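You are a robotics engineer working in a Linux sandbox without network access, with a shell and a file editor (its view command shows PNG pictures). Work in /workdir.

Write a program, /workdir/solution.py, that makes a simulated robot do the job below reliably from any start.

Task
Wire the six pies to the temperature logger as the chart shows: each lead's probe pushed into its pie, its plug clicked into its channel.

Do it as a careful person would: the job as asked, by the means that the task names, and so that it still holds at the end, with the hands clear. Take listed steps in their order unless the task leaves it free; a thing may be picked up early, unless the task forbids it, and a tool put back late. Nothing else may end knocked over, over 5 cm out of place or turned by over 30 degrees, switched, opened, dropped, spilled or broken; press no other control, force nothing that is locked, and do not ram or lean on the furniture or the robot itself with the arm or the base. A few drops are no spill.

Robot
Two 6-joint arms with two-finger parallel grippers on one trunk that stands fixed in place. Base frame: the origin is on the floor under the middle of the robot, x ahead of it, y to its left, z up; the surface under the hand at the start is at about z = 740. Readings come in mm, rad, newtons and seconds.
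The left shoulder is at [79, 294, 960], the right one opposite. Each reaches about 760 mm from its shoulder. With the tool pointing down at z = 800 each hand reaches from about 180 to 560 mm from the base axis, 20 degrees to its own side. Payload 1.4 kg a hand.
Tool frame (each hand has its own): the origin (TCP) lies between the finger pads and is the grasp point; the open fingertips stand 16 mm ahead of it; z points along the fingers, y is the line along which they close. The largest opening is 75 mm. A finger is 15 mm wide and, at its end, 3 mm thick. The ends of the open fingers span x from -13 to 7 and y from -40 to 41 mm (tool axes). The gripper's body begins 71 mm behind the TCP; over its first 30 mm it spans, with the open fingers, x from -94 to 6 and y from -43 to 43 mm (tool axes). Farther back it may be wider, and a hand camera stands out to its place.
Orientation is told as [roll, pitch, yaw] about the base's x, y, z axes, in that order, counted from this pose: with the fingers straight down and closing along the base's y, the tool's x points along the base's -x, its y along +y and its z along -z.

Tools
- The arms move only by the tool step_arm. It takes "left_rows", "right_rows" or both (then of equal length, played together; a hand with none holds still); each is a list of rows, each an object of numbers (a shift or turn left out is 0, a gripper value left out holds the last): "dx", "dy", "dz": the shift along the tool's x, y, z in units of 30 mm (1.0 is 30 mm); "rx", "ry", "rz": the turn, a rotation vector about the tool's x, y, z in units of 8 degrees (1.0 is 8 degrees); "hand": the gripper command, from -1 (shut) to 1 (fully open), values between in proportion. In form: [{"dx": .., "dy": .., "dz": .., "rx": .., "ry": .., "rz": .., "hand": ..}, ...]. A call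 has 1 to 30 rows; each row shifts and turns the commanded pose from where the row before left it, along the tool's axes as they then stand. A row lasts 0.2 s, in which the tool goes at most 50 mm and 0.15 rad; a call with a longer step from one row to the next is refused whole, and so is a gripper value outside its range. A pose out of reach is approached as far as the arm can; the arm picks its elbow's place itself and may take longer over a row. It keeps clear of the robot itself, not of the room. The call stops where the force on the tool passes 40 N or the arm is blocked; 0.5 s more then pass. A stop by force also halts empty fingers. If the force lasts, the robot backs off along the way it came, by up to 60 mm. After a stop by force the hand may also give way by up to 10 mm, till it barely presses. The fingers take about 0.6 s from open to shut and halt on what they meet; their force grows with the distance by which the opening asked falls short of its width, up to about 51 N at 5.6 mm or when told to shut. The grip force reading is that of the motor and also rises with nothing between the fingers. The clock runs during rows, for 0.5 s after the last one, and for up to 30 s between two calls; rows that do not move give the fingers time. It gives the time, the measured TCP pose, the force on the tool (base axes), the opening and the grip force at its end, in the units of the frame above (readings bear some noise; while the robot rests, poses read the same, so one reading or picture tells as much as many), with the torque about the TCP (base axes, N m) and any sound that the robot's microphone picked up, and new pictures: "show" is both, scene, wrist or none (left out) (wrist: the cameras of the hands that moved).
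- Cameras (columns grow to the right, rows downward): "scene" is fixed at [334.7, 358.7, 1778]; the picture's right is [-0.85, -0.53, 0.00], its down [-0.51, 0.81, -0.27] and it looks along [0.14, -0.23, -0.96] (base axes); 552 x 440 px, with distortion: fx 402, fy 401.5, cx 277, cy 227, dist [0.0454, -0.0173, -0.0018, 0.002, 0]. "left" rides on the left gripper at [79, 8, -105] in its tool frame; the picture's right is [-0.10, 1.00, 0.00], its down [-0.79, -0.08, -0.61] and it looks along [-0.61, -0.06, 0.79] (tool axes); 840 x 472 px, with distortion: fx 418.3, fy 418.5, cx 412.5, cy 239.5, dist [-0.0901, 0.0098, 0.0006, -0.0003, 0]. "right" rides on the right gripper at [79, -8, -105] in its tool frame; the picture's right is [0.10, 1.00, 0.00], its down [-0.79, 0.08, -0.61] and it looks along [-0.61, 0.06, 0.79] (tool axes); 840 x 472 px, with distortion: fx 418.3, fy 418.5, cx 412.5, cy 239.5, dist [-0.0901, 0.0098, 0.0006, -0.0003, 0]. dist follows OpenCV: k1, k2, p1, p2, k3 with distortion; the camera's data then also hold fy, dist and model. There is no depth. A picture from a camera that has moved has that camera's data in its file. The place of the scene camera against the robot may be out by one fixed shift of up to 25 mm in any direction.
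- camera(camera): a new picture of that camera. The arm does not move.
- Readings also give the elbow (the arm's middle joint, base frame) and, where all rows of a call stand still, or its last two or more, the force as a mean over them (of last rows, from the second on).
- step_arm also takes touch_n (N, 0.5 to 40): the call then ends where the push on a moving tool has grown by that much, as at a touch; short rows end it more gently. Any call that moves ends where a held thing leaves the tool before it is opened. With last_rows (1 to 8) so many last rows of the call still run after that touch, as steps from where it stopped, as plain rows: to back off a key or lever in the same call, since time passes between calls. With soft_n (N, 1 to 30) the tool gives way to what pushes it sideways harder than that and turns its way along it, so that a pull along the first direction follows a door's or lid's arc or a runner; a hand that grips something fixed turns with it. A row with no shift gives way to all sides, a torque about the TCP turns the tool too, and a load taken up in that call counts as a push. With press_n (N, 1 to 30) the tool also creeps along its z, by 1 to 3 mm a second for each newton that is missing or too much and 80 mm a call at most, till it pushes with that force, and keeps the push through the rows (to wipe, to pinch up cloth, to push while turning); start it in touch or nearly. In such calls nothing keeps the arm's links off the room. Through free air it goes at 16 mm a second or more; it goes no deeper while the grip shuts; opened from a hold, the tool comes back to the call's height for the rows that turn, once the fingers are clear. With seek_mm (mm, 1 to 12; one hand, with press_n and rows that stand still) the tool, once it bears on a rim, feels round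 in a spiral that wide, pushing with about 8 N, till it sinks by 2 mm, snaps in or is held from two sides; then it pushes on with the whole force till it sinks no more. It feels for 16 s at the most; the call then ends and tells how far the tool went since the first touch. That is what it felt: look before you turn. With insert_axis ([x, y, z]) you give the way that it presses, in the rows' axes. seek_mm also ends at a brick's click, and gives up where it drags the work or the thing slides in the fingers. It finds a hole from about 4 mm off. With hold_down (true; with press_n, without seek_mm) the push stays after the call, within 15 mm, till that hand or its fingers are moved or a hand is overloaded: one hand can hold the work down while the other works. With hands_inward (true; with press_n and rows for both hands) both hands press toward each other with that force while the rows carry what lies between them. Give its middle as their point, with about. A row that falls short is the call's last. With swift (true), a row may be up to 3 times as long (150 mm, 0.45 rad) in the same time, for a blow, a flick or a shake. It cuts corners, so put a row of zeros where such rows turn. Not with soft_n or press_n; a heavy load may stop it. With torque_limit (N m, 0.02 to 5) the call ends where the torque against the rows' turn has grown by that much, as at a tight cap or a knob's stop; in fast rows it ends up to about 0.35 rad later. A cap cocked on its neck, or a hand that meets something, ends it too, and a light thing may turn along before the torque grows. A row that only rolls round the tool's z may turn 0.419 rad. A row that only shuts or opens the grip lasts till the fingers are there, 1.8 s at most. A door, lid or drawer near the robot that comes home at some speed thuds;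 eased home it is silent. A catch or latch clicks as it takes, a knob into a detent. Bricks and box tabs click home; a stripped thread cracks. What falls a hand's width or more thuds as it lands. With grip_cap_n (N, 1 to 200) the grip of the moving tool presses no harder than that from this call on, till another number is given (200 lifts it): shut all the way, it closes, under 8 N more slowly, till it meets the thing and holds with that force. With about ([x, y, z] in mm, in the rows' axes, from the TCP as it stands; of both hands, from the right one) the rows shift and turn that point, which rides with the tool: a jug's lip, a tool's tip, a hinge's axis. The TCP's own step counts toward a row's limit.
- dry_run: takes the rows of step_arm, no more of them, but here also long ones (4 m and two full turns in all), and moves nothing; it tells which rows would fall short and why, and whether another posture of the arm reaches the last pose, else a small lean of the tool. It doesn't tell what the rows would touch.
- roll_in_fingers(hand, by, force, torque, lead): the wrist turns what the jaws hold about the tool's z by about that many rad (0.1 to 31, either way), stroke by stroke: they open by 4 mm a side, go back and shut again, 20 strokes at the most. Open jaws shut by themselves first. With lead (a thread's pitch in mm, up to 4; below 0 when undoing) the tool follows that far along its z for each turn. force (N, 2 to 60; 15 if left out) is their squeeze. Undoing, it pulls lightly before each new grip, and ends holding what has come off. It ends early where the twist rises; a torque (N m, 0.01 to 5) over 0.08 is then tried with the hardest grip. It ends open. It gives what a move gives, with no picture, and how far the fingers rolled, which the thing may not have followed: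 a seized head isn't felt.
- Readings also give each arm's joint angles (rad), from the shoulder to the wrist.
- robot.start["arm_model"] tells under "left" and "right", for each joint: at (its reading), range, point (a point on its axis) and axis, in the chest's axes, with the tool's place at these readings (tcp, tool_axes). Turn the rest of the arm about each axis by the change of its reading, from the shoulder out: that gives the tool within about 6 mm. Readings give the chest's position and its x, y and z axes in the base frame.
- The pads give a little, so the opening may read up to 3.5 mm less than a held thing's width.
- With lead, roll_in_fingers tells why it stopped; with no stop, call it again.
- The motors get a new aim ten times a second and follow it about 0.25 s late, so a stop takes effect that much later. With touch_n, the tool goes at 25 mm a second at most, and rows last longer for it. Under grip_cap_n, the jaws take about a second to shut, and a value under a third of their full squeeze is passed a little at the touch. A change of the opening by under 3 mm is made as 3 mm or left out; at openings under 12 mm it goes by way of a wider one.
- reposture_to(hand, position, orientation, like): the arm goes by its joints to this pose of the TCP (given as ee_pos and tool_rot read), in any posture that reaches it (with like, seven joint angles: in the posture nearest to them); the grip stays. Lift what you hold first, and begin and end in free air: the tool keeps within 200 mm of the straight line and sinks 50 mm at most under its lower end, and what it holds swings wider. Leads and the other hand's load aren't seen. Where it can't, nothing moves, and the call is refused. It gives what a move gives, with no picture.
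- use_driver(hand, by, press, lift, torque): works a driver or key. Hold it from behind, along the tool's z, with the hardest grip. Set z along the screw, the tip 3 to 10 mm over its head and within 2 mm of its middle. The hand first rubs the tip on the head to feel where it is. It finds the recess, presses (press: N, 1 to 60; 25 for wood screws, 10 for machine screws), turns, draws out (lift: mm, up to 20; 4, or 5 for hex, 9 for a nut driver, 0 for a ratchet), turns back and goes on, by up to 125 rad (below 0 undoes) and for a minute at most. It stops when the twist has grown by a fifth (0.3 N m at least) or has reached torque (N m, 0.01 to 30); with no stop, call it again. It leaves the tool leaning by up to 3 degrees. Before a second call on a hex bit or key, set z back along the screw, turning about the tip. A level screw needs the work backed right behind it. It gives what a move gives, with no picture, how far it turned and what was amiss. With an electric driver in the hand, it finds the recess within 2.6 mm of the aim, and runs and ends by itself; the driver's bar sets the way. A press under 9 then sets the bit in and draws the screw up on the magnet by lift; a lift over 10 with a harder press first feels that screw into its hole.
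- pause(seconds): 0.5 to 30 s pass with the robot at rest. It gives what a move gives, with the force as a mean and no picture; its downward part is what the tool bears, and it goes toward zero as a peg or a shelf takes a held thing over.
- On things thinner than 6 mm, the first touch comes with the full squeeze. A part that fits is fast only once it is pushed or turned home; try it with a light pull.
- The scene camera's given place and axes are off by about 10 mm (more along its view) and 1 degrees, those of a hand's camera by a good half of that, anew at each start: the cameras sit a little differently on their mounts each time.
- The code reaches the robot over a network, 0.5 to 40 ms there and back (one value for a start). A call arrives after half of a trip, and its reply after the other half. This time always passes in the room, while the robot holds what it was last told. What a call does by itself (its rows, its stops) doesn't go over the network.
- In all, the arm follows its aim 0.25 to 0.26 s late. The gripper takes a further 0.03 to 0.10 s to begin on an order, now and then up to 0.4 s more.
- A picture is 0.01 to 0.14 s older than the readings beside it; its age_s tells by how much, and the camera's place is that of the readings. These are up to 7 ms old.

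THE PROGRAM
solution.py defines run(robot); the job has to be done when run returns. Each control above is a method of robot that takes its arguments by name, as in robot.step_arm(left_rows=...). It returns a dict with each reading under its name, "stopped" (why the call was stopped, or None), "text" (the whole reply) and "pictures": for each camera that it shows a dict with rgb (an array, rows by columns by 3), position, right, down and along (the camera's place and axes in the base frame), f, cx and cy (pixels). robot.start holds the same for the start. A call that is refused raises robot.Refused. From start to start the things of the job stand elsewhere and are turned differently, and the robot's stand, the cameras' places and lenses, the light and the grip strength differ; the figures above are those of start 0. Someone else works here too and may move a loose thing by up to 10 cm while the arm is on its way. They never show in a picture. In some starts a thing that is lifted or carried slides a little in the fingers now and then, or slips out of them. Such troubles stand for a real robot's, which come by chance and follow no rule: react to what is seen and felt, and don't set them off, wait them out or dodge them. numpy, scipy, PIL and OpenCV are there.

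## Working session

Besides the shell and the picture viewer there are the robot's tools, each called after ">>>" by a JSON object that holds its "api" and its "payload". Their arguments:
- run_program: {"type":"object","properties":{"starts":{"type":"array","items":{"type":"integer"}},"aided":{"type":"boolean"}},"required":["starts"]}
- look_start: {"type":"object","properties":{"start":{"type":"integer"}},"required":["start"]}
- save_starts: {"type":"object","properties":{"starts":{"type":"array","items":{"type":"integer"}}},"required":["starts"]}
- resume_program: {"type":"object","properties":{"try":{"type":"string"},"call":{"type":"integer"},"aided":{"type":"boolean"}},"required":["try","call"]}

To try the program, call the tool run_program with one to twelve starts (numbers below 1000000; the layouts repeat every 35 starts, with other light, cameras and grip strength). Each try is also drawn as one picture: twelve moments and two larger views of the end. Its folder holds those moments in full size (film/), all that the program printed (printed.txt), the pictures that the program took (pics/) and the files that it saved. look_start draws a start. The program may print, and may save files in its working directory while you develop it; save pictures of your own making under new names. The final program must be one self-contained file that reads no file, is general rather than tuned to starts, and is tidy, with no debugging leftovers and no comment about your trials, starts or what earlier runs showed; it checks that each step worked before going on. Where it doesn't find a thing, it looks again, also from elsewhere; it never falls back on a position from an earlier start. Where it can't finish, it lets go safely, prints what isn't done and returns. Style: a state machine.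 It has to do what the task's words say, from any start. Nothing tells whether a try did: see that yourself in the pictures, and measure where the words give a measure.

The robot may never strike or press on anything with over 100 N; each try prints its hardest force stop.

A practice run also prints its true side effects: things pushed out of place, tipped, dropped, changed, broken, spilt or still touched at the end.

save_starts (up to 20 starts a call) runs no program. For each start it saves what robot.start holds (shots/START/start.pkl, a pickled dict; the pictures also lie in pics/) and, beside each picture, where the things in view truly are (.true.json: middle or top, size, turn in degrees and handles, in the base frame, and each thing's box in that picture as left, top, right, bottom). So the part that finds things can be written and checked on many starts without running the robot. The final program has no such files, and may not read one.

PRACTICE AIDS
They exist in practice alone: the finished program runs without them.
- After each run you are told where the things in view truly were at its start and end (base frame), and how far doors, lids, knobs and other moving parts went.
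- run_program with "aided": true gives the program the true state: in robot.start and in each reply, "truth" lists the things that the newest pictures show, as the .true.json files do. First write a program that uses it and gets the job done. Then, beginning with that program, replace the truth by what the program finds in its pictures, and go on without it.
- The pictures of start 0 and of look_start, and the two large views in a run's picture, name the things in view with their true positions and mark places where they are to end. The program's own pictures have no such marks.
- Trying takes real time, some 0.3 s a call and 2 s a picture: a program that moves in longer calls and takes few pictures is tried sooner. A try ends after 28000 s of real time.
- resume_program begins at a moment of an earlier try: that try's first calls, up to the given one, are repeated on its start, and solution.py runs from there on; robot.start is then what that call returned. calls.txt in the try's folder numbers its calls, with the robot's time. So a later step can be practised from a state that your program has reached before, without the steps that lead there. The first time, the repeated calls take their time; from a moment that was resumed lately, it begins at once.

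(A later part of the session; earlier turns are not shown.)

```bash
cd /workdir; wc -l dev/p*.py dev/build.py dev/harness.py dev/sub.py; cat dev/build.py; cat dev/sub.py; cat dev/p1_geom.py
```

```text
  317 dev/p1_geom.py
  357 dev/p2_arm.py
  295 dev/p3_ends.py
  242 dev/p4_survey.py
  205 dev/p5_pick.py
  119 dev/p6_pivot.py
  165 dev/p7_insert.py
  148 dev/p8_job.py
   13 dev/plot.py
    3 dev/build.py
   82 dev/harness.py
   15 dev/sub.py
 1961 total
import glob
src=''.join(open(f).read() for f in sorted(glob.glob('/workdir/dev/p[0-9]*.py')))
open('/workdir/dev/core.py','w').write(src)
def sub(name,*pairs):
    import glob
    f=glob.glob(f'/workdir/dev/{name}_*.py')[0]; s=open(f).read()
    for a,b in zip(pairs[::2],pairs[1::2]):
        assert s.count(a)==1,(name,s.count(a),a)
        s=s.replace(a,b)
    open(f,'w').write(s)
def fn(name,func,new):
    """replace a whole top-level function or method"""
    import glob,re
    f=glob.glob(f'/workdir/dev/{name}_*.py')[0]; s=open(f).read()
    m=re.search(r'^( *)def '+func+r'\(',s,re.M); ind=m.group(1)
    e=re.search(r'\n\n+(?= {0,%d}[^ \n])'%len(ind),s[m.start():])
    end=m.start()+e.start() if e else len(s.rstrip('\n'))
    open(f,'w').write(s[:m.start()]+new.strip('\n')+s[end:])
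import copy
import itertools

import cv2
import numpy as np
from scipy.optimize import least_squares
from scipy.spatial.transform import Rotation
import harness as H  # dev

# Lengths are in mm, in the base frame unless said otherwise.
TABLE_Z = 740.0
PIE_Z = 791.6                    # height of the pies' holes
SOCKET_Z = PIE_Z + 3.4           # height of the logger's top
PIE_PITCH, SOCKET_PITCH = 82.0, 36.0
PIE_GRID = PIE_PITCH * np.array([[x, y, 0] for x in (.5, -.5) for y in (1, 0, -1)])   # A..F
SOCKET_ROW = SOCKET_PITCH * np.array([[0, 2.5 - i, 0] for i in range(6)])             # 1..6
FINGERTIP = np.array([6.0, 1.5, 15.5])   # corner seen by the hand's camera, y beyond half the opening
FULL_OPENING = 75.0
UP = np.array([0.0, 0.0, 1.0])
FINGERS_DOWN = np.diag([-1.0, 1.0, -1.0])


# ---------------------------------------------------------------- geometry

def unit(v):
    v = np.asarray(v, float)
    return v / np.maximum(np.linalg.norm(v, axis=-1, keepdims=True), 1e-9)


def norm(v):
    return np.linalg.norm(v, axis=-1)


def rot(w):
    """Rotation matrices of rotation vectors."""
    w = np.asarray(w, float)
    return Rotation.from_rotvec(w.reshape(-1, 3)).as_matrix().reshape(w.shape + (3,))


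def rotvec(R):
    return Rotation.from_matrix(R.reshape(-1, 3, 3)).as_rotvec().reshape(R.shape[:-1])


def turn(R, v):
    return (R @ np.asarray(v, float)[..., None])[..., 0]


def inverse(R):
    return np.swapaxes(R, -1, -2)


def orthonormal(columns):
    u, _, v = np.linalg.svd(np.array(columns, float).T)
    return u @ v


def about_z(degrees):
    return rot(np.multiply.outer(np.radians(degrees), UP))


def about_y(degrees):
    return rot(np.multiply.outer(np.radians(degrees), [0, 1, 0]))


def leaning(yaw, tilt):
    """Tool axes with the fingers leaning from straight down toward the compass direction yaw."""
    return about_z(yaw) @ about_y(-np.asarray(tilt)) @ FINGERS_DOWN


def heading(v):
    return np.degrees(np.arctan2(v[..., 1], v[..., 0]))


def angle_between(a, b):
    return np.degrees(np.arccos(np.clip(np.sum(unit(a) * unit(b), -1), -1, 1)))


def placed(points, pose, z):
    """Points of a thing that stands at pose = (x, y, yaw) at height z."""
    return points @ about_z(pose[2]).T + [pose[0], pose[1], z]


def plane_grid(x0, x1, y0, y1, z, step):
    x, y = np.meshgrid(np.arange(x0, x1, step), np.arange(y0, y1, step), indexing="ij")
    return np.stack([x, y, np.full(x.shape, float(z))], -1)


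# ---------------------------------------------------------------- arm model

class Kinematics:
    """The nominal arm; every method works on stacks of postures."""

    def __init__(self, model, chest):
        self.used = [i for i, axis in enumerate(model["axis"]) if np.any(axis)]
        self.at = np.array(model["at"])[self.used]
        self.low, self.high = np.array(model["range"])[self.used].T
        self.points = np.array(model["point"])[self.used] + chest
        self.axes = unit(np.array(model["axis"])[self.used])
        self.tcp = np.array(model["tcp"]) + chest
        self.tool = orthonormal(model["tool_axes"])

    def forward(self, q):
        """TCP, tool axes, and a point on and the direction of each joint's axis."""
        q = np.asarray(q, float)
        turns = rot((q - self.at)[..., None] * self.axes)
        R = np.broadcast_to(np.eye(3), q.shape[:-1] + (3, 3))
        t = np.zeros(q.shape[:-1] + (3,))
        points, axes = [], []
        for k in range(6):
            points.append(R @ self.points[k] + t)
            axes.append(R @ self.axes[k])
            R = R @ turns[..., k, :, :]
            t = points[-1] - R @ self.points[k]
        return R @ self.tcp + t, R @ self.tool, np.stack(points, -2), np.stack(axes, -2)

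    def solve(self, p, R, start=None):
        """Joint angles for poses, and their distance (rad) from the limits: below 0 if out of reach."""
        shape = np.broadcast_shapes(np.shape(p)[:-1], np.shape(R)[:-2])
        q = np.broadcast_to(self.at if start is None else start, shape + (6,)).copy()
        weight = np.array([1, 1, 1, 200, 200, 200.0])
        for _ in range(30):
            now_p, now_R, points, axes = self.forward(q)
            error = np.concatenate([p - now_p, rotvec(R @ inverse(now_R))], -1) * weight
            if norm(error).max() < .03:
                break
            Jt = np.concatenate([np.cross(axes, now_p[..., None, :] - points), axes], -1) * weight
            step = np.linalg.solve(Jt @ inverse(Jt) + 30 * np.eye(6), Jt @ error[..., None])[..., 0]
            step /= np.maximum(1, np.abs(step).max(-1, keepdims=True) / .4)
            q = np.clip(q + step, self.low, self.high)
        room = np.minimum(q - self.low, self.high - q)
        room[..., 2] = np.minimum(room[..., 2], .5 * (q[..., 2] - .3))     # a stretched elbow is a limit too
        return q, np.where(norm(error) < 1, room.min(-1), -.01 * norm(error))


class Posture:
    """What the error model needs to know of joint angles q, last moved in the given directions."""

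    MIDDLE = np.array([.5, .5, 1.3, 1.1, 1.57, 0])

    def __init__(self, kin, q, direction):
        p, R, self.points, self.axes = kin.forward(q)
        P, A = self.points, self.axes
        masses = [(1.0, (P[..., 1, :] + P[..., 2, :]) / 2), (.9, (P[..., 2, :] + P[..., 3, :]) / 2),
                  (.4, P[..., 4, :]), (.4, P[..., 5, :]), (.7, p + R @ [-40, 0, -90])]
        torque = np.zeros(np.shape(q))
        for link, (mass, centre) in enumerate(masses):
            moment = np.cross(centre[..., None, :] - P, -9.81e-3 * mass * UP)
            torque += np.sum(moment * A, -1) * (np.arange(6) <= link + 1)
        d = q - self.MIDDLE
        self.terms = np.stack([np.ones_like(d), d, np.sin(2 * d), np.cos(2 * d), torque,
                               np.tanh(torque / .1), direction + 0 * d], -2)
        along = np.stack([np.broadcast_to([1.0, 0, 0], p.shape), A[..., 0, :], unit(P[..., 2, :] - P[..., 1, :]),
                          A[..., 4, :], A[..., 3, :], A[..., 4, :]], -2)
        self.across = np.stack([along, np.cross(A, along)], -3)


class Errors:
    """How the true arm and its camera differ from their readings; a vector with a prior.

    It holds the camera's mount, a shift of the arm's base, each joint's angle error as a sum
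    of the terms of Posture, and the skew of each joint's axis. Angles are in degrees."""

    MEAN = np.concatenate([np.zeros(9), np.zeros(24), [0, 0, .3, .3, 0, 0], [0, .05, 0, .1, .05, .05],
                           [-.11, -.04, 0, -.03, -.08, -.02], np.zeros(12)])
    SPREAD = np.concatenate([[7, 7, 9, .9, .9, .9, 1.5, 1.5, 1.5], [2] * 6, [.9] * 6, [.3] * 12,
                             [.01, .2, .3, .6, .5, .3], [.01, .1, .1, .2, .25, .4], [.04] * 6, [.4] * 12])

    def __init__(self, values):
        self.values = values

    def correct(self, posture, p, R):
        """True pose of something on the hand that is read at (p, R)."""
        x = self.values
        angle = np.sum(posture.terms * x[9:51].reshape(7, 6), -2)
        skew = np.sum(posture.across * x[51:].reshape(2, 6, 1), -3)
        turns = rot(np.radians(posture.axes * angle[..., None] + skew))
        for k in range(5, -1, -1):
            pivot = posture.points[..., k, :]
            p, R = pivot + turn(turns[..., k, :, :], p - pivot), turns[..., k, :, :] @ R
        return p + x[6:9], R

    def mounted(self, p, R):
        """Pose of the camera that is said to be at (p, R), as it really sits on its mount."""
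        return p + R @ self.values[:3], R @ rot(np.radians(self.values[3:6]))


# ---------------------------------------------------------------- pictures

class View:
    """A picture with its camera's lens and pose (pos, and R with the columns right, down, along)."""

    def __init__(self, picture):
        self.rgb = picture["rgb"]
        self.focal = np.array([picture["f"], picture.get("fy", picture["f"])])
        self.centre = np.array([picture["cx"], picture["cy"]])
        self.dist = np.array(picture.get("dist", np.zeros(5)), float)
        self.pos = np.array(picture["position"], float)
        self.R = orthonormal([picture["right"], picture["down"], picture["along"]])

    def pixels(self, local):
        z = np.maximum(local[..., 2], 1e-3)
        x, y = local[..., 0] / z, local[..., 1] / z
        r2 = np.minimum(x * x + y * y, 2.5)
        k1, k2, p1, p2, k3 = self.dist
        gain = 1 + r2 * (k1 + r2 * (k2 + r2 * k3))
        return np.stack([x * gain + 2 * p1 * x * y + p2 * (r2 + 2 * x * x),
                         y * gain + p1 * (r2 + 2 * y * y) + 2 * p2 * x * y], -1) * self.focal + self.centre

    def project(self, points):
        return self.pixels((np.asarray(points, float) - self.pos) @ self.R)

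    def inside(self, uv, border=1):
        size = np.array(self.rgb.shape[1::-1])
        return np.all((uv >= border) & (uv <= size - 1 - border), -1)

    def rays(self, uv):
        K = np.array([[self.focal[0], 0, self.centre[0]], [0, self.focal[1], self.centre[1]], [0, 0, 1]])
        xy = cv2.undistortPoints(np.array(uv, float).reshape(-1, 1, 2), K, self.dist).reshape(-1, 2)
        return unit(np.c_[xy, np.ones(len(xy))] @ self.R.T).reshape(np.shape(uv)[:-1] + (3,))

    def on_plane(self, uv, z):
        rays = self.rays(uv)
        return self.pos + rays * ((z - self.pos[2]) / rays[..., 2])[..., None]

    def sample(self, points, image=None):
        """The picture's values at a 2-D array of points, and which of them are in view."""
        uv = self.project(points).astype(np.float32)
        image = self.rgb if image is None else image
        return cv2.remap(image, uv[..., 0], uv[..., 1], cv2.INTER_LINEAR), self.inside(uv)


def silhouette(view, parts):
    """Where a picture shows convex parts, given by their corners."""
    mask = np.zeros(view.rgb.shape[:2], np.uint8)
    for corners in parts:
        if np.min((corners - view.pos) @ view.R[:, 2]) > 5:
            cv2.fillConvexPoly(mask, cv2.convexHull(np.int32(np.round(view.project(corners)))), 1)
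    return mask


def box_corners(low, high):
    return np.array(list(itertools.product(*zip(low, high))), float)


def box_distance(points, low, high):
    """Distance of points from a box; below 0 inside it."""
    outside = np.maximum(low - points, points - high)
    return norm(np.maximum(outside, 0)) + np.minimum(outside.max(-1), 0)


def ring_kernel(inner, outer):
    n = int(outer) + 1
    radius = np.hypot(*np.mgrid[-n:n + 1, -n:n + 1])
    return ((radius >= inner) & (radius <= outer)).astype(np.uint8)


def find_holes(view, kind, middle, half):
    """Pixels of the round holes of pies (grey on crust) or sockets (dark on white) in a patch."""
    step = .7
    z = PIE_Z if kind == "pie" else SOCKET_Z
    grid = plane_grid(middle[0] - half[0], middle[0] + half[0], middle[1] - half[1], middle[1] + half[1], z, step)
    image, seen = view.sample(grid)
    red, green, blue = cv2.split(cv2.GaussianBlur(image.astype(np.float32) + 3, (0, 0), .6 / step))
    warmth = (red - blue) / (red + blue)
    if kind == "pie":
        level, fits, kernel = red - blue, seen & (warmth > .2), ring_kernel(4.8 / step, 8 / step)
    else:
        level, fits, kernel = green, seen & (warmth < .22) & (green > 45), ring_kernel(5.3 / step, 6.3 / step)
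    around = cv2.erode(level * fits, kernel)
    score = (around - level) / np.maximum(cv2.dilate(level, kernel), 5) * (around > 8)
    n = int(4.5 / step)
    offsets = np.stack(np.mgrid[-n:n + 1, -n:n + 1], -1)
    holes = []
    for i, j in np.argwhere((score == cv2.dilate(score, np.ones((11, 11)))) & (score > .2)):
        if n <= i < score.shape[0] - n and n <= j < score.shape[1] - n:
            depth = (around[i, j] - level[i - n:i + n + 1, j - n:j + n + 1]) / (around[i, j] - level[i, j])
            weight = np.clip(depth - .25, 0, .5) * (norm(offsets) <= n)
            if 2 * step * np.sqrt(np.sum(weight > .25) / np.pi) > 2.9:
                holes.append(grid[i, j] + np.r_[step * np.tensordot(weight, offsets) / weight.sum(), 0])
    return view.project(np.reshape(holes, (-1, 3)))


def match_pattern(model, found, reach, warp, tolerance):
    """Pairs {model index: found index} under the best shift (up to reach) and turn or scale (up to warp)."""
    model, found = model[:, 0] + 1j * model[:, 1], found[:, 0] + 1j * found[:, 1]
    best, pairs = 0, {}
    for i, j in itertools.combinations(range(len(model)), 2):
        factor = (found[:, None] - found[None]) / (model[i] - model[j])
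        for a, b in np.argwhere(np.abs(factor - 1) < warp):
            moved = (model - model[i]) * factor[a, b] + found[a]
            shift = abs(moved.mean() - model.mean())
            gaps = np.abs(moved[:, None] - found[None])
            near = gaps.min(1) < tolerance
            score = near.sum() - gaps.min(1)[near].sum() / tolerance / 3 - .4 * shift / reach
            if shift < reach and score > best:
                best, pairs = score, {k: gaps[k].argmin() for k in np.flatnonzero(near)}
    return pairs


def find_fingertip(rgb, guess):
    """Pixel of the tip of a dark finger that points up the picture near guess, or None."""
    x0, y0 = int(guess[0]) - 50, int(guess[1]) - 55
    patch = cv2.GaussianBlur(rgb[y0:y0 + 135, x0:x0 + 100, 0].astype(np.float32), (0, 0), .7)
    patch = cv2.resize(patch, None, fx=4, fy=4, interpolation=cv2.INTER_CUBIC)
    dark, light = np.percentile(patch[-120:], 12), np.median(patch[:240])
    mask = cv2.morphologyEx((patch < .55 * dark + .45 * light).astype(np.uint8), cv2.MORPH_OPEN, np.ones((7, 7)))
    count, labels, stats, _ = cv2.connectedComponentsWithStats(mask)
    rooted = [i for i in range(1, count) if stats[i, 1] + stats[i, 3] == mask.shape[0]]
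    if not rooted or light < 1.8 * dark:
        return None
    mask = labels == max(rooted, key=lambda i: stats[i, 4])
    width = mask.sum(1) / 4
    top = np.argmax(width >= 3)
    if top < 8 or top + 100 >= len(width) or not (8 < width[top + 40] < 21 and 14 < width[top + 100] < 40):
        return None
    column = np.nonzero(mask[top + 8:top + 20])[1].mean()
    return np.array([x0, y0]) + (np.array([column, top]) + .5) / 4 - .5
```

```bash
cd /workdir; cat dev/p2_arm.py
```

```text
# ---------------------------------------------------------------- the arms

STIFFNESS = np.array([80.0, 80, 80, 12, 10, 10])                 # of the joints, N m/rad
STICKING = np.radians([.22, .33, .18, .25, .2, .25])              # how far each joint trails its aim
# The controller keeps these spheres round the left hand (centre in its tool frame, radius) out of these boxes.
HAND_SPHERES = np.array([[76, 14, -132, 46], [-30, 20, -65, 75], [-30, -20, -65, 75], [-12, 49, -187, 28],
                         [-12, -49, -187, 28], [4, 38, -4, 34], [4, -38, -4, 34]], float)
FRAME_BOXES = np.array([[[-500, -420, 0], [142, 420, 845]], [[-500, 266, 0], [89, 334, 983]]], float)


class Trouble(Exception):
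    """A step did not work."""


def room_from_frame(p, R, side):
    """How far a hand stays from the robot's own frame, with 200 mm counted like a radian of a joint's room."""
    mirror = [1, side, 1]
    centres = (p[..., None, :] + (HAND_SPHERES[:, :3] * mirror) @ inverse(R)) * mirror
    gaps = np.minimum(*(box_distance(centres, *box) for box in FRAME_BOXES)) - HAND_SPHERES[:, 3]
    return (gaps.min(-1) - 4) / 200


class Arm:
    """One arm. Poses (p, R) are true ones; read and commanded poses are in the motors' terms."""

    def __init__(self, rig, name):
        start = rig.robot.start
        self.rig, self.name = rig, name
        self.side = 1 if name == "left" else -1
        self.kin = Kinematics(start["arm_model"][name], np.array(start["chest position"]))
        self.base = self.kin.points[0]
        self.errors = Errors(Errors.MEAN.copy())
        self.direction = np.zeros(6)
        self.turning_point = None
        self.sag = np.zeros(6)
        self.read(start)
        self.commanded, self.in_step = self.read_pose, True     # in_step: whether the commanded pose is known exactly
        camera = View(start["pictures"][name])
        p, R = self.read_pose
        self.mount = (camera.pos - p) @ R, R.T @ camera.R
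        self.wood = wood_colour(camera.rgb)
        self.fingertips = []          # (point in the tool frame, pixel)
        self.sightings = []           # views in which holes were measured

    def read(self, reply):
        name = self.name
        self.q = np.array(reply[name + "_joint angles"])[self.kin.used]
        R = Rotation.from_euler("xyz", reply[name + "_tool_rot"]).as_matrix() @ FINGERS_DOWN
        self.read_pose = np.array(reply[name + "_ee_pos"], float), R
        self.force = np.array(reply[name + "_force"], float)
        self.torque = np.array(reply[name + "_ft_torque"], float)
        self.width, self.squeeze = reply[name + "_width"], reply[name + "_gripper_force"]
        if self.turning_point is None:
            self.turning_point = self.q
        travel = self.q - self.turning_point
        self.direction = np.clip(self.direction + np.where(np.abs(travel) > .004, travel / .006, 0), -1, 1)
        self.turning_point = np.where(np.abs(travel) > .004, self.q, self.turning_point)

    @property
    def pose(self):
        return self.errors.correct(Posture(self.kin, self.q, self.direction), *self.read_pose)

    @property
    def camera_mount(self):
        """The camera's true place and axes in the tool frame."""
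        return self.errors.mounted(*self.mount)

    def reading_for(self, p, R):
        """Pose to command, joint angles and room to the limits for true poses."""
        aim_p, aim_R, q = np.asarray(p, float), R, self.q
        for _ in range(3):
            q, _ = self.kin.solve(aim_p, aim_R, q)
            direction = np.clip(self.direction + (q - self.q) / .006, -1, 1)
            true_p, true_R = self.errors.correct(Posture(self.kin, q, direction), aim_p, aim_R)
            aim_p, aim_R = aim_p + p - true_p, R @ inverse(true_R) @ aim_R
        q, room = self.kin.solve(aim_p, aim_R, q)
        return aim_p, aim_R, q, np.minimum(room, room_from_frame(aim_p, aim_R, self.side))

    def room(self, p, R):
        return self.reading_for(p, R)[3]

    def reaches(self, *poses):
        """Whether the controller would take the tool through some true poses."""
        commanded = self.commanded
        rows = self.rows([self.reading_for(*pose)[:2] for pose in poses])
        self.commanded = commanded
        return "fall short" not in self.rig.robot.dry_run(**{self.name + "_rows": rows})["text"]

    def path(self, waypoints, step=44.0):
        """Poses to command, a row apart, through true waypoints: straight, or by the joints where they must."""
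        poses, (p0, R0), q0 = [], self.commanded, self.q
        for p, R in waypoints:
            p1, R1, q1, room = self.reading_for(p, R)
            if room < 0:
                raise Trouble("a pose is out of the %s arm's reach" % self.name)
            swing = rotvec(R0.T @ R1)
            n = max(1, int(np.ceil(max(norm(p1 - p0) / step, norm(swing) / min(.13, step / 150)))))
            share = np.arange(1, n + 1)[:, None] / n
            ps, Rs = p0 + share * (p1 - p0), R0 @ rot(share * swing)
            if n > 2 and self.kin.solve(ps, Rs, q0 + share * (q1 - q0))[1].min() < .005:
                share = np.arange(1, 2 * n + 1)[:, None] / (2 * n)
                ps, Rs = self.kin.forward(q0 + share * (q1 - q0))[:2]
                ps[-1], Rs[-1] = p1, R1
            poses += zip(ps, Rs)
            p0, R0, q0 = p1, R1, q1
        return poses

    def in_short_steps(self, poses):
        """The poses to command, with more between them where a row would be too long."""
        steps = []
        for (p0, R0), (p1, R1) in zip([self.commanded] + poses, poses):
            swing = rotvec(R0.T @ R1)
            n = int(max(norm(p1 - p0) / 46, norm(swing) / .14)) + 1
            steps += [(p0 + k / n * (p1 - p0), R0 @ rot(k / n * swing)) for k in range(1, n + 1)]
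        return steps

    def rows(self, poses, opening=None):
        """Rows of step_arm that lead through poses to command."""
        rows = []
        for p, R in poses:
            p0, R0 = self.commanded
            values = np.r_[(p - p0) @ R0 / 30, np.degrees(rotvec(R0.T @ R)) / 8]
            rows.append(dict(zip(("dx", "dy", "dz", "rx", "ry", "rz"), map(float, values))))
            if opening is not None:
                rows[-1]["hand"] = 2 * opening / FULL_OPENING - 1
            self.commanded = p, R
        return rows

    def move(self, *waypoints, step=44.0, opening=None, **options):
        return self.rig.drive({self: self.path(waypoints, step)}, opening, **options)

    def get_in_step(self):
        """In free air, command a pose outright, so that the rows start from a known one again."""
        p, R = self.commanded
        angles = Rotation.from_matrix(R @ FINGERS_DOWN).as_euler("xyz")
        like = np.insert(self.q, 2, 0)
        self.read(self.rig.robot.reposture_to(hand=self.name, position=p.tolist(), orientation=angles.tolist(), like=like.tolist()))
        self.in_step = True
        H.log("in step", self.name, self.read_pose[0] - p)  # dev

    def joints_for(self, pose):
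        return self.kin.solve(*pose, self.q)[0]

    def learn_sag(self, way, trust):
        """Note how far the joints hang from their aims, having last moved the given way (-1 to 1)."""
        trailing = self.joints_for(self.commanded) - self.joints_for(self.read_pose)
        self.sag = self.sag + trust * (trailing - STICKING * way - self.sag)

    def reading_near(self, p, R):
        """The pose that will be read at a true pose nearby."""
        now_p, now_R = self.pose
        return self.read_pose[0] + p - now_p, R @ now_R.T @ self.read_pose[1]

    def nudge(self, p, R, free=True, step=10.0):
        """A short move to a true pose that allows for the joints' sag and friction."""
        q, goal = self.joints_for(self.read_pose), self.joints_for(self.reading_near(p, R))
        way = np.sign(goal - q) * (np.abs(goal - q) > .0005)
        distance = norm(p - self.pose[0])
        if distance > 60:
            raise Trouble("the %s arm has not followed its commands" % self.name)
        shares = np.r_[np.linspace(0, 1, 2 + int(distance / step))[1:], 1]
        aims = q + shares[:, None] * (goal - q) + self.sag + STICKING * way
        reply = self.rig.drive({self: list(zip(*self.kin.forward(aims)[:2]))}, contact=True)
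        if free and not reply["stopped"]:
            self.learn_sag(way, .5 * np.abs(way))
        H.log("nudge", self.name, f"asked {distance:.1f} left", p - self.pose[0], "F", self.force)  # dev
        return reply

    def settle(self, p, R, tolerance=.6, rounds=3):
        """Bring the tool close to a true pose nearby."""
        for _ in range(rounds):
            if norm(self.pose[0] - p) > tolerance:
                self.nudge(p, R)

    def press(self, read_pose, forces, point=np.zeros(3)):
        """Command the tool to stay at a read pose and push with one force after the other at a point of the tool."""
        q = self.joints_for(read_pose)
        p, R, points, axes = self.kin.forward(q)
        torques = np.asarray(forces) @ np.cross(axes, (p + R @ point - points) / 1000).T
        aims = q + self.sag + torques / STIFFNESS
        return self.rig.drive({self: list(zip(*self.kin.forward(aims)[:2]))}, contact=True)

    def relax(self):
        """Stop pushing on whatever the tool touches."""
        self.press(self.read_pose, np.zeros((2, 3)))

    def stay(self, rows=1, opening=None, **options):
        return self.rig.drive({self: [self.commanded] * rows}, opening, contact=True, **options)

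    def view(self, picture):
        view = View(picture)
        view.arm, view.q, view.direction = self, self.q, self.direction
        view.width, view.read_pose = self.width, (view.pos, view.R)
        view.wood, view.mount = self.wood, self.camera_mount
        self.locate(view)
        return view

    def locate(self, view):
        posture = Posture(self.kin, view.q, view.direction)
        view.pos, view.R = self.errors.correct(posture, *self.errors.mounted(*view.read_pose))

    def look(self):
        reply = self.rig.robot.camera(camera=self.name)
        view = self.view(reply["pictures"][self.name])
        H.seen(view)  # dev
        return view

    def measure_fingertips(self, view):
        p, R = self.camera_mount
        for sign in (-1, 1):
            point = (FINGERTIP + [0, view.width / 2, 0]) * [1, sign, 1]
            pixel = find_fingertip(view.rgb, view.pixels((point - p) @ R))
            if pixel is not None:
                self.fingertips.append((point, pixel))


class Rig:
    """Both arms, and the tin and the logger by which they are calibrated."""

    def __init__(self, robot):
        self.robot = robot
        self.arms = self.left, self.right = Arm(self, "left"), Arm(self, "right")
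        self.lens = View(robot.start["pictures"]["left"])
        self.tin = self.logger = None        # x, y, yaw
        self.tops = None
        self.standing = set()                # the holes in which ends stand
        self.snapped = False                 # whether a snap has been heard since this was cleared

    def other(self, arm):
        return self.right if arm is self.left else self.left

    def drive(self, paths, opening=None, contact=False, **options):
        """Play paths of one or both arms; the last call's reply. A stop is Trouble unless contact is meant."""
        before = {arm: arm.commanded for arm in paths}
        paths = {arm: arm.in_short_steps(path) for arm, path in paths.items()}
        count = max(map(len, paths.values()))
        for first in range(0, count, 30):
            rows = {arm.name + "_rows": arm.rows((path + path[-1:] * count)[first:min(first + 30, count)], opening)
                    for arm, path in paths.items()}
            reply = self.robot.step_arm(**rows, **options)
            for arm in self.arms:
                arm.read(reply)
            self.snapped |= "snap" in reply["text"]
            if reply["stopped"]:
                break
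        for arm, path in paths.items():
            (p, R), (aim_p, aim_R) = arm.read_pose, arm.commanded
            lag = max(norm(p - aim_p), 220 * norm(rotvec(R.T @ aim_R)) * (not contact))
            if reply["stopped"] or lag > (36 + 1.5 * norm(arm.force) if contact else 20):
                H.log("RESYNC", arm.name, reply["stopped"], p - aim_p)  # dev
                arm.commanded, arm.in_step, arm.sag = arm.read_pose, False, arm.sag * bool(reply["stopped"])
            elif not contact:
                way = np.tanh((arm.joints_for(path[-1]) - arm.joints_for(([before[arm]] + path)[-2])) / STICKING)
                arm.learn_sag(way, float(np.abs(way).max() > .5))
        if reply["stopped"] and not contact:
            raise Trouble(reply["stopped"])
        return reply

    @property
    def holes(self):
        """Pies A to F, then sockets 1 to 6."""
        return self.holes_at(self.tin, self.logger)

    @staticmethod
    def holes_at(tin, logger):
        return np.vstack([placed(PIE_GRID, tin, PIE_Z), placed(SOCKET_ROW, logger, SOCKET_Z)])

    def boxes(self):
        """Pose, lowest and highest corner of the tin, its pies, the logger and the chart behind it."""
        return [(self.tin, [-96, -128, TABLE_Z], [81, 128, 777]), (self.tin, [-74, -115, 777], [74, 115, 795]),
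                (self.logger, [-30, -123, TABLE_Z], [60, 123, SOCKET_Z]), (self.logger, [85, -165, TABLE_Z], [150, 165, 950])]

    def clearance(self, points):
        """Distance of points from the boxes and the standing ends; below 0 inside them."""
        distances = []
        for hole in self.holes[list(self.standing)]:
            offset = points - hole
            offset[..., 2] = np.maximum(offset[..., 2] - 42, 0)
            distances.append(norm(offset) - BODY_RADIUS)
        for pose, low, high in self.boxes():
            distances.append(box_distance((points - [pose[0], pose[1], 0]) @ about_z(pose[2]), low, high))
        return np.min(distances, 0)

    def calibrate(self):
        """Fit both arms' errors and the places of tin and logger to everything that was measured."""
        size = len(Errors.MEAN)
        data = []
        for arm in self.arms:
            views = arm.sightings
            seen = [(i, k, uv) for i, view in enumerate(views) for k, uv in view.holes.items()]
            stack = lambda get: np.array([get(view) for view in views])
            posture = Posture(arm.kin, stack(lambda v: v.q), stack(lambda v: v.direction)) if views else None
            data.append((posture, stack(lambda v: v.read_pose[0]), stack(lambda v: v.read_pose[1]),
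                         [np.array(c) for c in zip(*seen)], [np.array(c) for c in zip(*arm.fingertips)]))
        places = np.r_[self.tin, self.logger]

        def misfit(x, which):
            posture, p, R, seen, tips = data[which]
            scaled = x[6 + which * size:][:size]
            errors, parts = Errors(Errors.MEAN + scaled * Errors.SPREAD), [np.zeros((0, 2))]
            if seen:
                p, R = errors.correct(posture, *errors.mounted(p, R))
                index, hole, uv = seen
                points = self.holes_at(x[:3], x[3:6])[hole]
                parts.append((self.lens.pixels(turn(inverse(R[index]), points - p[index])) - uv) / .7)
            if tips:
                p, R = errors.mounted(*self.arms[which].mount)
                parts.append((self.lens.pixels((tips[0] - p) @ R) - tips[1]) / .5)
            r = np.vstack(parts).ravel()
            return np.r_[r / (1 + r * r / 16) ** .25, scaled]

        x = np.concatenate([places] + [(arm.errors.values - Errors.MEAN) / Errors.SPREAD for arm in self.arms])
        for _ in range(6):
            normal, gradient = np.diag(np.r_[np.full(6, 1e-3), np.zeros(2 * size)]), np.zeros(len(x))
            for which in (0, 1):
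                free = np.r_[:6, 6 + which * size:6 + (which + 1) * size]
                r = misfit(x, which)
                J = np.array([misfit(x + 1e-3 * (np.arange(len(x)) == k), which) - r for k in free]) / 1e-3
                normal[np.ix_(free, free)] += J @ J.T
                gradient[free] += J @ r
            step = np.linalg.solve(normal, gradient)
            x = x - step
            if np.abs(step).max() < .05:
                break
        self.tin, self.logger = x[:3], x[3:6]
        for which, arm in enumerate(self.arms):
            arm.errors = Errors(Errors.MEAN + x[6 + which * size:][:size] * Errors.SPREAD)
            for view in arm.sightings:
                arm.locate(view)

    def fit_view(self, view, points, pixels, spread=(30, 6)):
        """Correct a view's pose by known points; the largest misfit in pixels."""
        p, R = view.pos, view.R

        def misfit(x):
            view.pos, view.R = p + x[:3], rot(np.radians(x[3:])) @ R
            return np.r_[(view.project(points) - pixels).ravel() / .3, x / np.repeat(spread, 3)]

        misfit(least_squares(misfit, np.zeros(6)).x)
        return norm(view.project(points) - pixels).max()

    def identify_holes(self, view, reach=12.0, warp=.06):
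        """Set view.holes = {index in self.holes: pixel} for the holes that the view shows."""
        holes = self.holes
        pixels = [find_holes(view, "pie", self.tin, (85 + reach, 115 + reach)),
                  find_holes(view, "socket", self.logger, (45 + reach, 110 + reach))]
        view.holes = {}
        for first, found, z in ((0, pixels[0], PIE_Z), (6, pixels[1], SOCKET_Z)):
            if len(found) >= 2:
                pairs = match_pattern(holes[first:first + 6], view.on_plane(found, z), reach, warp, 3 + 30 * warp)
                if len(pairs) >= 3:
                    view.holes.update({first + k: found[j] for k, j in pairs.items()})
                    self.fit_view(view, holes[list(view.holes)], np.array(list(view.holes.values())))
                    reach = min(reach, 14)
        return view.holes
```

```bash
cd /workdir; cat dev/p3_ends.py
```

```text
# ---------------------------------------------------------------- the leads' ends in pictures

# Logarithms of red/green and blue/green, less those of the table's wood.
TINTS = {"wood": (0, 0), "crust": (.3, -.35), "grey": (-.17, .36), "red": (.85, .3), "green": (-.9, -.13),
         "blue": (-.6, 1.0), "purple": (.4, 1.35)}
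BODY_RADIUS = 5.9
BODY_LENGTH = {"plug": 27.6, "probe": 33.6}
GRIP_TO_FRONT = {kind: length - 3.2 for kind, length in BODY_LENGTH.items()}
PIN_LENGTH = {"plug": 14.0, "probe": 32.0}
PIN_RADIUS = {"plug": 1.75, "probe": 1.5}
AXIS_Z = TABLE_Z + BODY_RADIUS           # height of the axis of an end that lies on the table


def wood_colour(rgb):
    pixels = rgb[::4, ::4].reshape(-1, 3) + 1.0
    red, blue = np.log(pixels[:, [0, 2]] / pixels[:, [1]]).T
    wood = (red > .05) & (red < .5) & (blue < -.3) & (blue > -.8) & (pixels[:, 1] > 45)
    return np.median(pixels[wood], 0) if wood.sum() > 500 else None


def against_wood(image, wood):
    """Logarithms of a picture's colours less those of the wood nearby, so that shade drops out."""
    ratio = np.log((image + 3) / np.float32(wood + 3))
    small = ratio[::4, ::4]
    weight = np.float32((norm(small[..., [0, 2]] - small[..., [1]]) < .17) & (small[..., 1] > -1.5))[..., None]
    sums = cv2.GaussianBlur(np.dstack([small * weight, weight]), (0, 0), 3.5)
    return ratio - cv2.resize(sums[..., :3] / (sums[..., 3:] + .01), image.shape[1::-1])


def ramp(x):
    return np.clip(x + .5, 0, 1)


def hand_parts(width):
    """Corners of the convex parts of a gripper in its tool frame: both fingers and the body."""
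    finger = np.array([[6, 0, 16], [6, 3.5, 16], [-4, 0, 16], [-4, 3.5, 16], [6, 0, -75], [6, 31, -55],
                       [6, 31, -75], [-80, 0, -58], [-70, 34, -50], [-60, 34, -75]]) + [0, width / 2, 0]
    return [finger, finger * [1, -1, 1], box_corners((-94, -60, -100), (0, 60, -57))]


def in_tool_frame(view):
    """The view with its camera's pose given in the frame of the hand that carries it."""
    view = copy.copy(view)
    view.pos, view.R = view.mount
    return view


def own_hand(view):
    """The parts of the hand that carries the camera, in the frame in which the view's pose is given."""
    p, R = view.mount
    return [view.pos + (part - p) @ R @ view.R.T for part in hand_parts(view.width)]


class End:
    """A probe or plug: the middle of its body's front face, and the direction in which its pin points."""

    def __init__(self, kind, front, axis):
        self.kind, self.front, self.axis = kind, front, axis

    def along(self, distance):
        return self.front + np.multiply.outer(distance, self.axis)

    @property
    def tip(self):
        return self.along(PIN_LENGTH[self.kind])

    @property
    def middle(self):
        return self.along(-BODY_LENGTH[self.kind] / 2)

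    @property
    def grip(self):
        return self.along(-GRIP_TO_FRONT[self.kind])

    @property
    def raised(self):
        """How much higher its middle is than when it lies level, if it rests on the table with its rear up."""
        sine, half = -self.axis[..., 2], BODY_LENGTH[self.kind] / 2
        cosine = np.sqrt(1 - sine ** 2)
        on_tip = (half + PIN_LENGTH[self.kind]) * sine + PIN_RADIUS[self.kind] * cosine
        return np.maximum(half * sine + BODY_RADIUS * cosine, on_tip) - BODY_RADIUS

    def carried(self, p, R):
        """This end, given in the frame (p, R), in the base frame."""
        return End(self.kind, p + turn(R, self.front), turn(R, self.axis))

    def strip(self, view, along, across):
        """Points beside the axis, as a camera sees it."""
        points = self.along(along)
        return points + np.asarray(across)[..., None] * unit(np.cross(points - view.pos, self.axis))


def outline_of(kind):
    """Rows of: along, across, radius by which it bulges along, outward along and across, weight."""
    length, pin, r = BODY_LENGTH[kind], PIN_LENGTH[kind], BODY_RADIUS
    half = [(s, r, 0, 0, 1, 1) for s in np.linspace(2.5 - length, -2, 9)]
    half += [(0, t, np.sqrt((r - .3) ** 2 - t * t), 1, .2, 1.5) for t in (2.8, 3.5, 4.2)]
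    half += [(-length, t, -np.sqrt((r - .3) ** 2 - t * t), -1, .2, 2.5) for t in (4.3, 4.8)]
    half += [(-length - s, 3.7 - .105 * s, 0, 0, 1, 1) for s in (4.5, 6.5, 8.5)]
    half += [(s, PIN_RADIUS[kind], 0, 0, 1, .7) for s in np.linspace(5, pin - 5, 5)] + [(pin - .3, .3, 0, 1, 0, .5)]
    return np.vstack([half, np.array(half) * [1, -1, 1, 1, -1, 1]])


OUTLINES = {kind: outline_of(kind) for kind in BODY_LENGTH}


class Sight:
    """A view in which ends of one colour are sought, leaving out what lies behind the given convex parts.

    An end is sought among those that place(x) gives for stacks of parameters x, scaled to about a mm.
    Of its outline, only what lies less than `back` behind the front face is used."""

    def __init__(self, view, colour, hidden=(), back=50.0):
        self.view, self.back = view, back
        self.image = cv2.GaussianBlur(view.rgb.astype(np.float32), (0, 0), .7)
        self.logs = np.log(self.image + 15) @ np.float32(2 * np.eye(3) - 1 / 3)     # tints count double
        ratio = against_wood(self.image, view.wood)
        tint, brightness = ratio[..., [0, 2]] - ratio[..., [1]], ratio.mean(-1)
        distance = {name: norm(tint - np.float32(centre)) for name, centre in TINTS.items()}

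        def share(*names):
            nearest = lambda inside: np.min([d for name, d in distance.items() if (name in names) == inside], 0)
            return ramp((nearest(False) - nearest(True)) / .3)

        self.neutral = share("grey", "wood", "crust")
        if colour == "white":
            self.own = share("grey") * ramp((brightness - .1) / .2)
        elif colour == "black":
            sheen = 2.6 * np.clip(tint[..., 1] - tint[..., 0], 0, .52) ** 2
            self.own = share("grey", "wood") * ramp((sheen - .72 - brightness) / .2)
        else:
            self.own = share(colour)
        self.bare = share("wood", "crust") * ramp((brightness + .65) / .25) * ramp((.4 - brightness) / .2)
        self.ratio = ratio  # dev
        self.shown = 1 - np.float32(silhouette(view, hidden))
        self.layers = np.dstack([self.logs, self.own])

    def table(self, kind):
        return OUTLINES[kind][OUTLINES[kind][:, 0] > -self.back]

    def outline(self, end):
        """Points of the outline of a stack of ends, their outward directions, and their weights where in view."""
        along, across, bulge, out_along, out_across, weight = self.table(end.kind).T[..., None]
        axis = end.axis[:, None]
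        points = end.front[:, None] + along * axis
        sideways = np.cross(unit(points - self.view.pos), axis)
        sine = np.clip(norm(sideways), .35, 1)[..., None]
        points = points + (bulge * np.sqrt(1 - sine ** 2) * axis + across * sideways) / sine
        shown, seen = self.view.sample(points, self.shown)
        return points, (out_along * axis + out_across * sideways) / sine, weight[:, 0] * shown * seen

    def quality(self, end):
        """How well the picture shows the outlines of a stack of ends, from 0 to 1, and the share of them in view."""
        points, outward, weight = self.outline(end)
        table = self.table(end.kind)
        inner, outer = (self.view.sample(points + sign * outward, self.layers)[0] for sign in (-1, 1))
        body, side = table[:, 0] < 0, np.int32(table[:, 1] > 0)
        votes = weight[:, None] * (body & (side == [[0], [1]])) + 1e-6
        paint = (votes @ inner / votes.sum(-1, keepdims=True))[:, side]
        unlike = lambda a, b: 1 - 1 / (1 + np.sum((a - b)[..., :3] ** 2, -1) / .12)
        edge = unlike(inner, outer)
        painted = np.maximum(unlike(outer, paint) - unlike(inner, paint), inner[..., 3] - outer[..., 3])
        value = np.where(table[:, 0] <= 0, (edge + painted) * (.3 + .2 * inner[..., 3]), edge)
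        seen = weight.sum(1) / table[:, 5].sum()
        return np.sum(value * weight, 1) / table[:, 5].sum() / (.7 * seen + .3), seen

    def search(self, place, spans):
        """The best parameters on a grid of unit steps, and their quality."""
        trials = np.array(list(itertools.product(*[np.arange(-n, n + 1.0) for n in spans])))
        scores = self.quality(place(trials))[0] - .03 * np.sum((trials / np.maximum(spans, 1)) ** 2, 1)
        return trials[scores.argmax()], scores.max()

    def refine(self, place, x, spread):
        """The end near place(x) whose outline lies on the picture's edges; spread is how far from 0 x may be."""
        for reach in (1.4, 1.0, .8):
            points, outward, weight = (part[0] for part in self.outline(place(x[None])))
            steps = np.linspace(-reach, reach, 15)
            profile = self.view.sample(points[:, None] + steps[:, None] * outward[:, None], self.image)[0]
            slope = norm(np.gradient(profile, steps, axis=1)) ** 4 + 1e-3
            edges = self.view.project(points + (slope @ steps / slope.sum(1))[:, None] * outward)
            normals = self.view.project(points + outward) - self.view.project(points)
            normals *= (np.sqrt(weight) * np.minimum(slope.max(1) ** .25 / 30, 1) / .15 / norm(normals) ** 2)[:, None]
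            for _ in range(3):
                trials = x + .01 * np.eye(len(x) + 1, len(x), -1)
                r = np.sum((self.view.project(self.outline(place(trials))[0]) - edges) * normals, -1)
                J, trust = (r[1:] - r[0]) / .01, 1 / (1 + r[0] ** 2 / 4)
                prior = 1 / np.square(spread)
                x = x - np.linalg.solve(J * trust @ J.T + np.diag(prior), J * trust @ r[0] + prior * x)
        stack = place(x[None])
        end = End(stack.kind, stack.front[0], stack.axis[0])
        end.quality, end.seen = (value[0] for value in self.quality(stack))
        return end

    def band(self, end, layer, first, last, across):
        """A layer's values in rows across the axis, from first to last along it; rows out of view are left out."""
        points = end.strip(self.view, np.arange(first, last)[:, None], [across])
        shown, seen = self.view.sample(points, self.shown)
        seen = (seen & (shown > .5)).all(1)
        return self.view.sample(points, layer)[0][seen if seen.mean() > .5 else seen & False]

    def needle(self, end, first, last):
        """How clearly a thin colourless line runs along the axis ahead of the body, from 0 to 1; NaN if hidden."""
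        across = [-3.6, -1.2, -.6, 0, .6, 1.2, 3.6]
        band, neutral = (self.band(end, layer, first, last, across) for layer in (self.logs, self.neutral))
        band = band[neutral.min(1) > .5]
        contrast = norm(band[:, 1:-1, None] - band[:, None, [0, -1]]).min(2).max(1)
        return ramp((np.median(contrast) - .26) / .24) if len(band) > 2 else np.nan

    def pointing(self, end):
        """Above 0 if what is ahead of the body differs more from it in colour than what is behind it."""
        length = BODY_LENGTH[end.kind]
        bands = [self.band(end, self.logs, first, first + 7, [-1, 0, 1]) for first in (5, -length / 2 - 3, -length - 11)]
        if min(map(len, bands)) == 0:
            return np.nan
        ahead, body, behind = (np.median(band.max(1), 0) for band in bands)
        return np.tanh(norm(ahead - body) - norm(behind - body))


def level_end(kind, middle, yaw):
    """Placing of an end that lies level: along, across, and turned in steps of 4 degrees."""
    def place(x):
        axis = about_z(yaw + 4 * x[:, 2])[..., 0]
        return End(kind, middle + x[:, :2] @ about_z(yaw).T[:2] + axis * BODY_LENGTH[kind] / 2, axis)
    return place


def pitched_end(kind, middle, yaw, eye):
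    """Placing as in level_end, but with the rear held up by 18 degrees and steps of 6, on the same line of sight."""
    def place(x):
        level = level_end(kind, middle, yaw)(x)
        axis = (about_z(heading(level.axis)) @ about_y(np.maximum(18 + 6 * x[:, 3], 0)))[..., 0]
        toward = eye - level.middle
        centre = level.middle + toward * (End(kind, level.front, axis).raised / toward[:, 2])[:, None]
        return End(kind, centre + axis * BODY_LENGTH[kind] / 2, axis)
    return place


def likely_bodies(sight, middle, half, z):
    """Middles and directions of the blobs in a patch that have the size of an end's body."""
    grid = plane_grid(middle[0] - half[0], middle[0] + half[0], middle[1] - half[1], middle[1] + half[1], z, 1.5)
    own, seen = sight.view.sample(grid, sight.own * sight.shown)
    offsets = 1.5 * np.stack(np.mgrid[-13:14, -13:14], -1)
    yaws, responses = np.arange(0, 180, 12), []
    for yaw in yaws:
        along, across = np.moveaxis(offsets @ about_z(yaw)[:2, :2], -1, 0)
        strips = [(np.abs(along) < 17) & (np.abs(across - at) < width) for at, width in ((0, 5), (-10, 2), (10, 2))]
        inner, *sides = (cv2.filter2D(own * seen, -1, strip / strip.sum()) for strip in strips)
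        responses.append(inner - .45 * np.sum(sides, 0))
    best = np.max(responses, 0)
    for _ in range(6):
        peak = np.unravel_index(best.argmax(), best.shape)
        if best[peak] < .4:
            return
        yaw = yaws[np.argmax([response[peak] for response in responses])]
        yield grid[peak], yaw
        best[np.all(np.abs((grid - grid[peak]) @ about_z(yaw)) < [34, 9, 1], -1)] = 0


def end_at(sight, kinds, middle, yaw):
    """The end that best explains a blob, with its score and whether its kind and direction are sure; or None."""
    fits = []
    for kind, flip in itertools.product(kinds, (0, 180)):
        place = level_end(kind, middle, yaw + flip)
        end = sight.refine(place, sight.search(place, (9, 3, 3))[0], np.full(3, 9.0))
        signs = np.array([sight.needle(end, 5, 11), sight.pointing(end), sight.needle(end, 17, 30) - .5])
        end.score = end.quality + np.nan_to_num(signs) @ [.1, .25, .3 if kind == "probe" else -.3]
        end.told = np.isfinite(signs[1:1 + len(kinds)]).all()
        fits.append(end)
    end, second = sorted(fits, key=lambda end: -end.score)[:2]
    across = sight.band(end, sight.own, 3 - BODY_LENGTH[end.kind], -2, [-10, -4, -2, 0, 2, 4, 10])
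    across = across.mean(0) if len(across) else np.zeros(7)
    end.filled = np.sort(across[1:6])[2] - .35 * across[[0, 6]].sum()
    end.lead = end.score - second.score
    end.sure = end.lead > (.08 if end.told else .25) and end.seen > .7 and end.quality > .45
    return end if end.score > .5 and end.quality > .33 and end.filled > .5 else None


def lying_ends(sight, kinds, middle, half, z=AXIS_Z):
    """The ends that lie level in a patch, the clearest first."""
    ends = filter(None, (end_at(sight, kinds, *blob) for blob in likely_bodies(sight, middle, half, z)))
    ends = sorted(ends, key=lambda end: -end.score)
    return [end for k, end in enumerate(ends) if all(norm(end.middle - other.middle) > 11 for other in ends[:k])]


def near_held(held):
    """Placing near a held end, in the tool frame: along it, across it, toward a finger, swung and skewed."""
    sideways = np.array([0.0, 1, 0])
    across = unit(np.cross(sideways, held.axis))

    def place(x):
        axis = unit(about_y(2 * x[:, 3]) @ held.axis + .04 * x[:, 4:] * sideways)
        return End(held.kind, held.grip + x[:, :3] @ [held.axis, across, sideways] + GRIP_TO_FRONT[held.kind] * axis, axis)
    return place
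```

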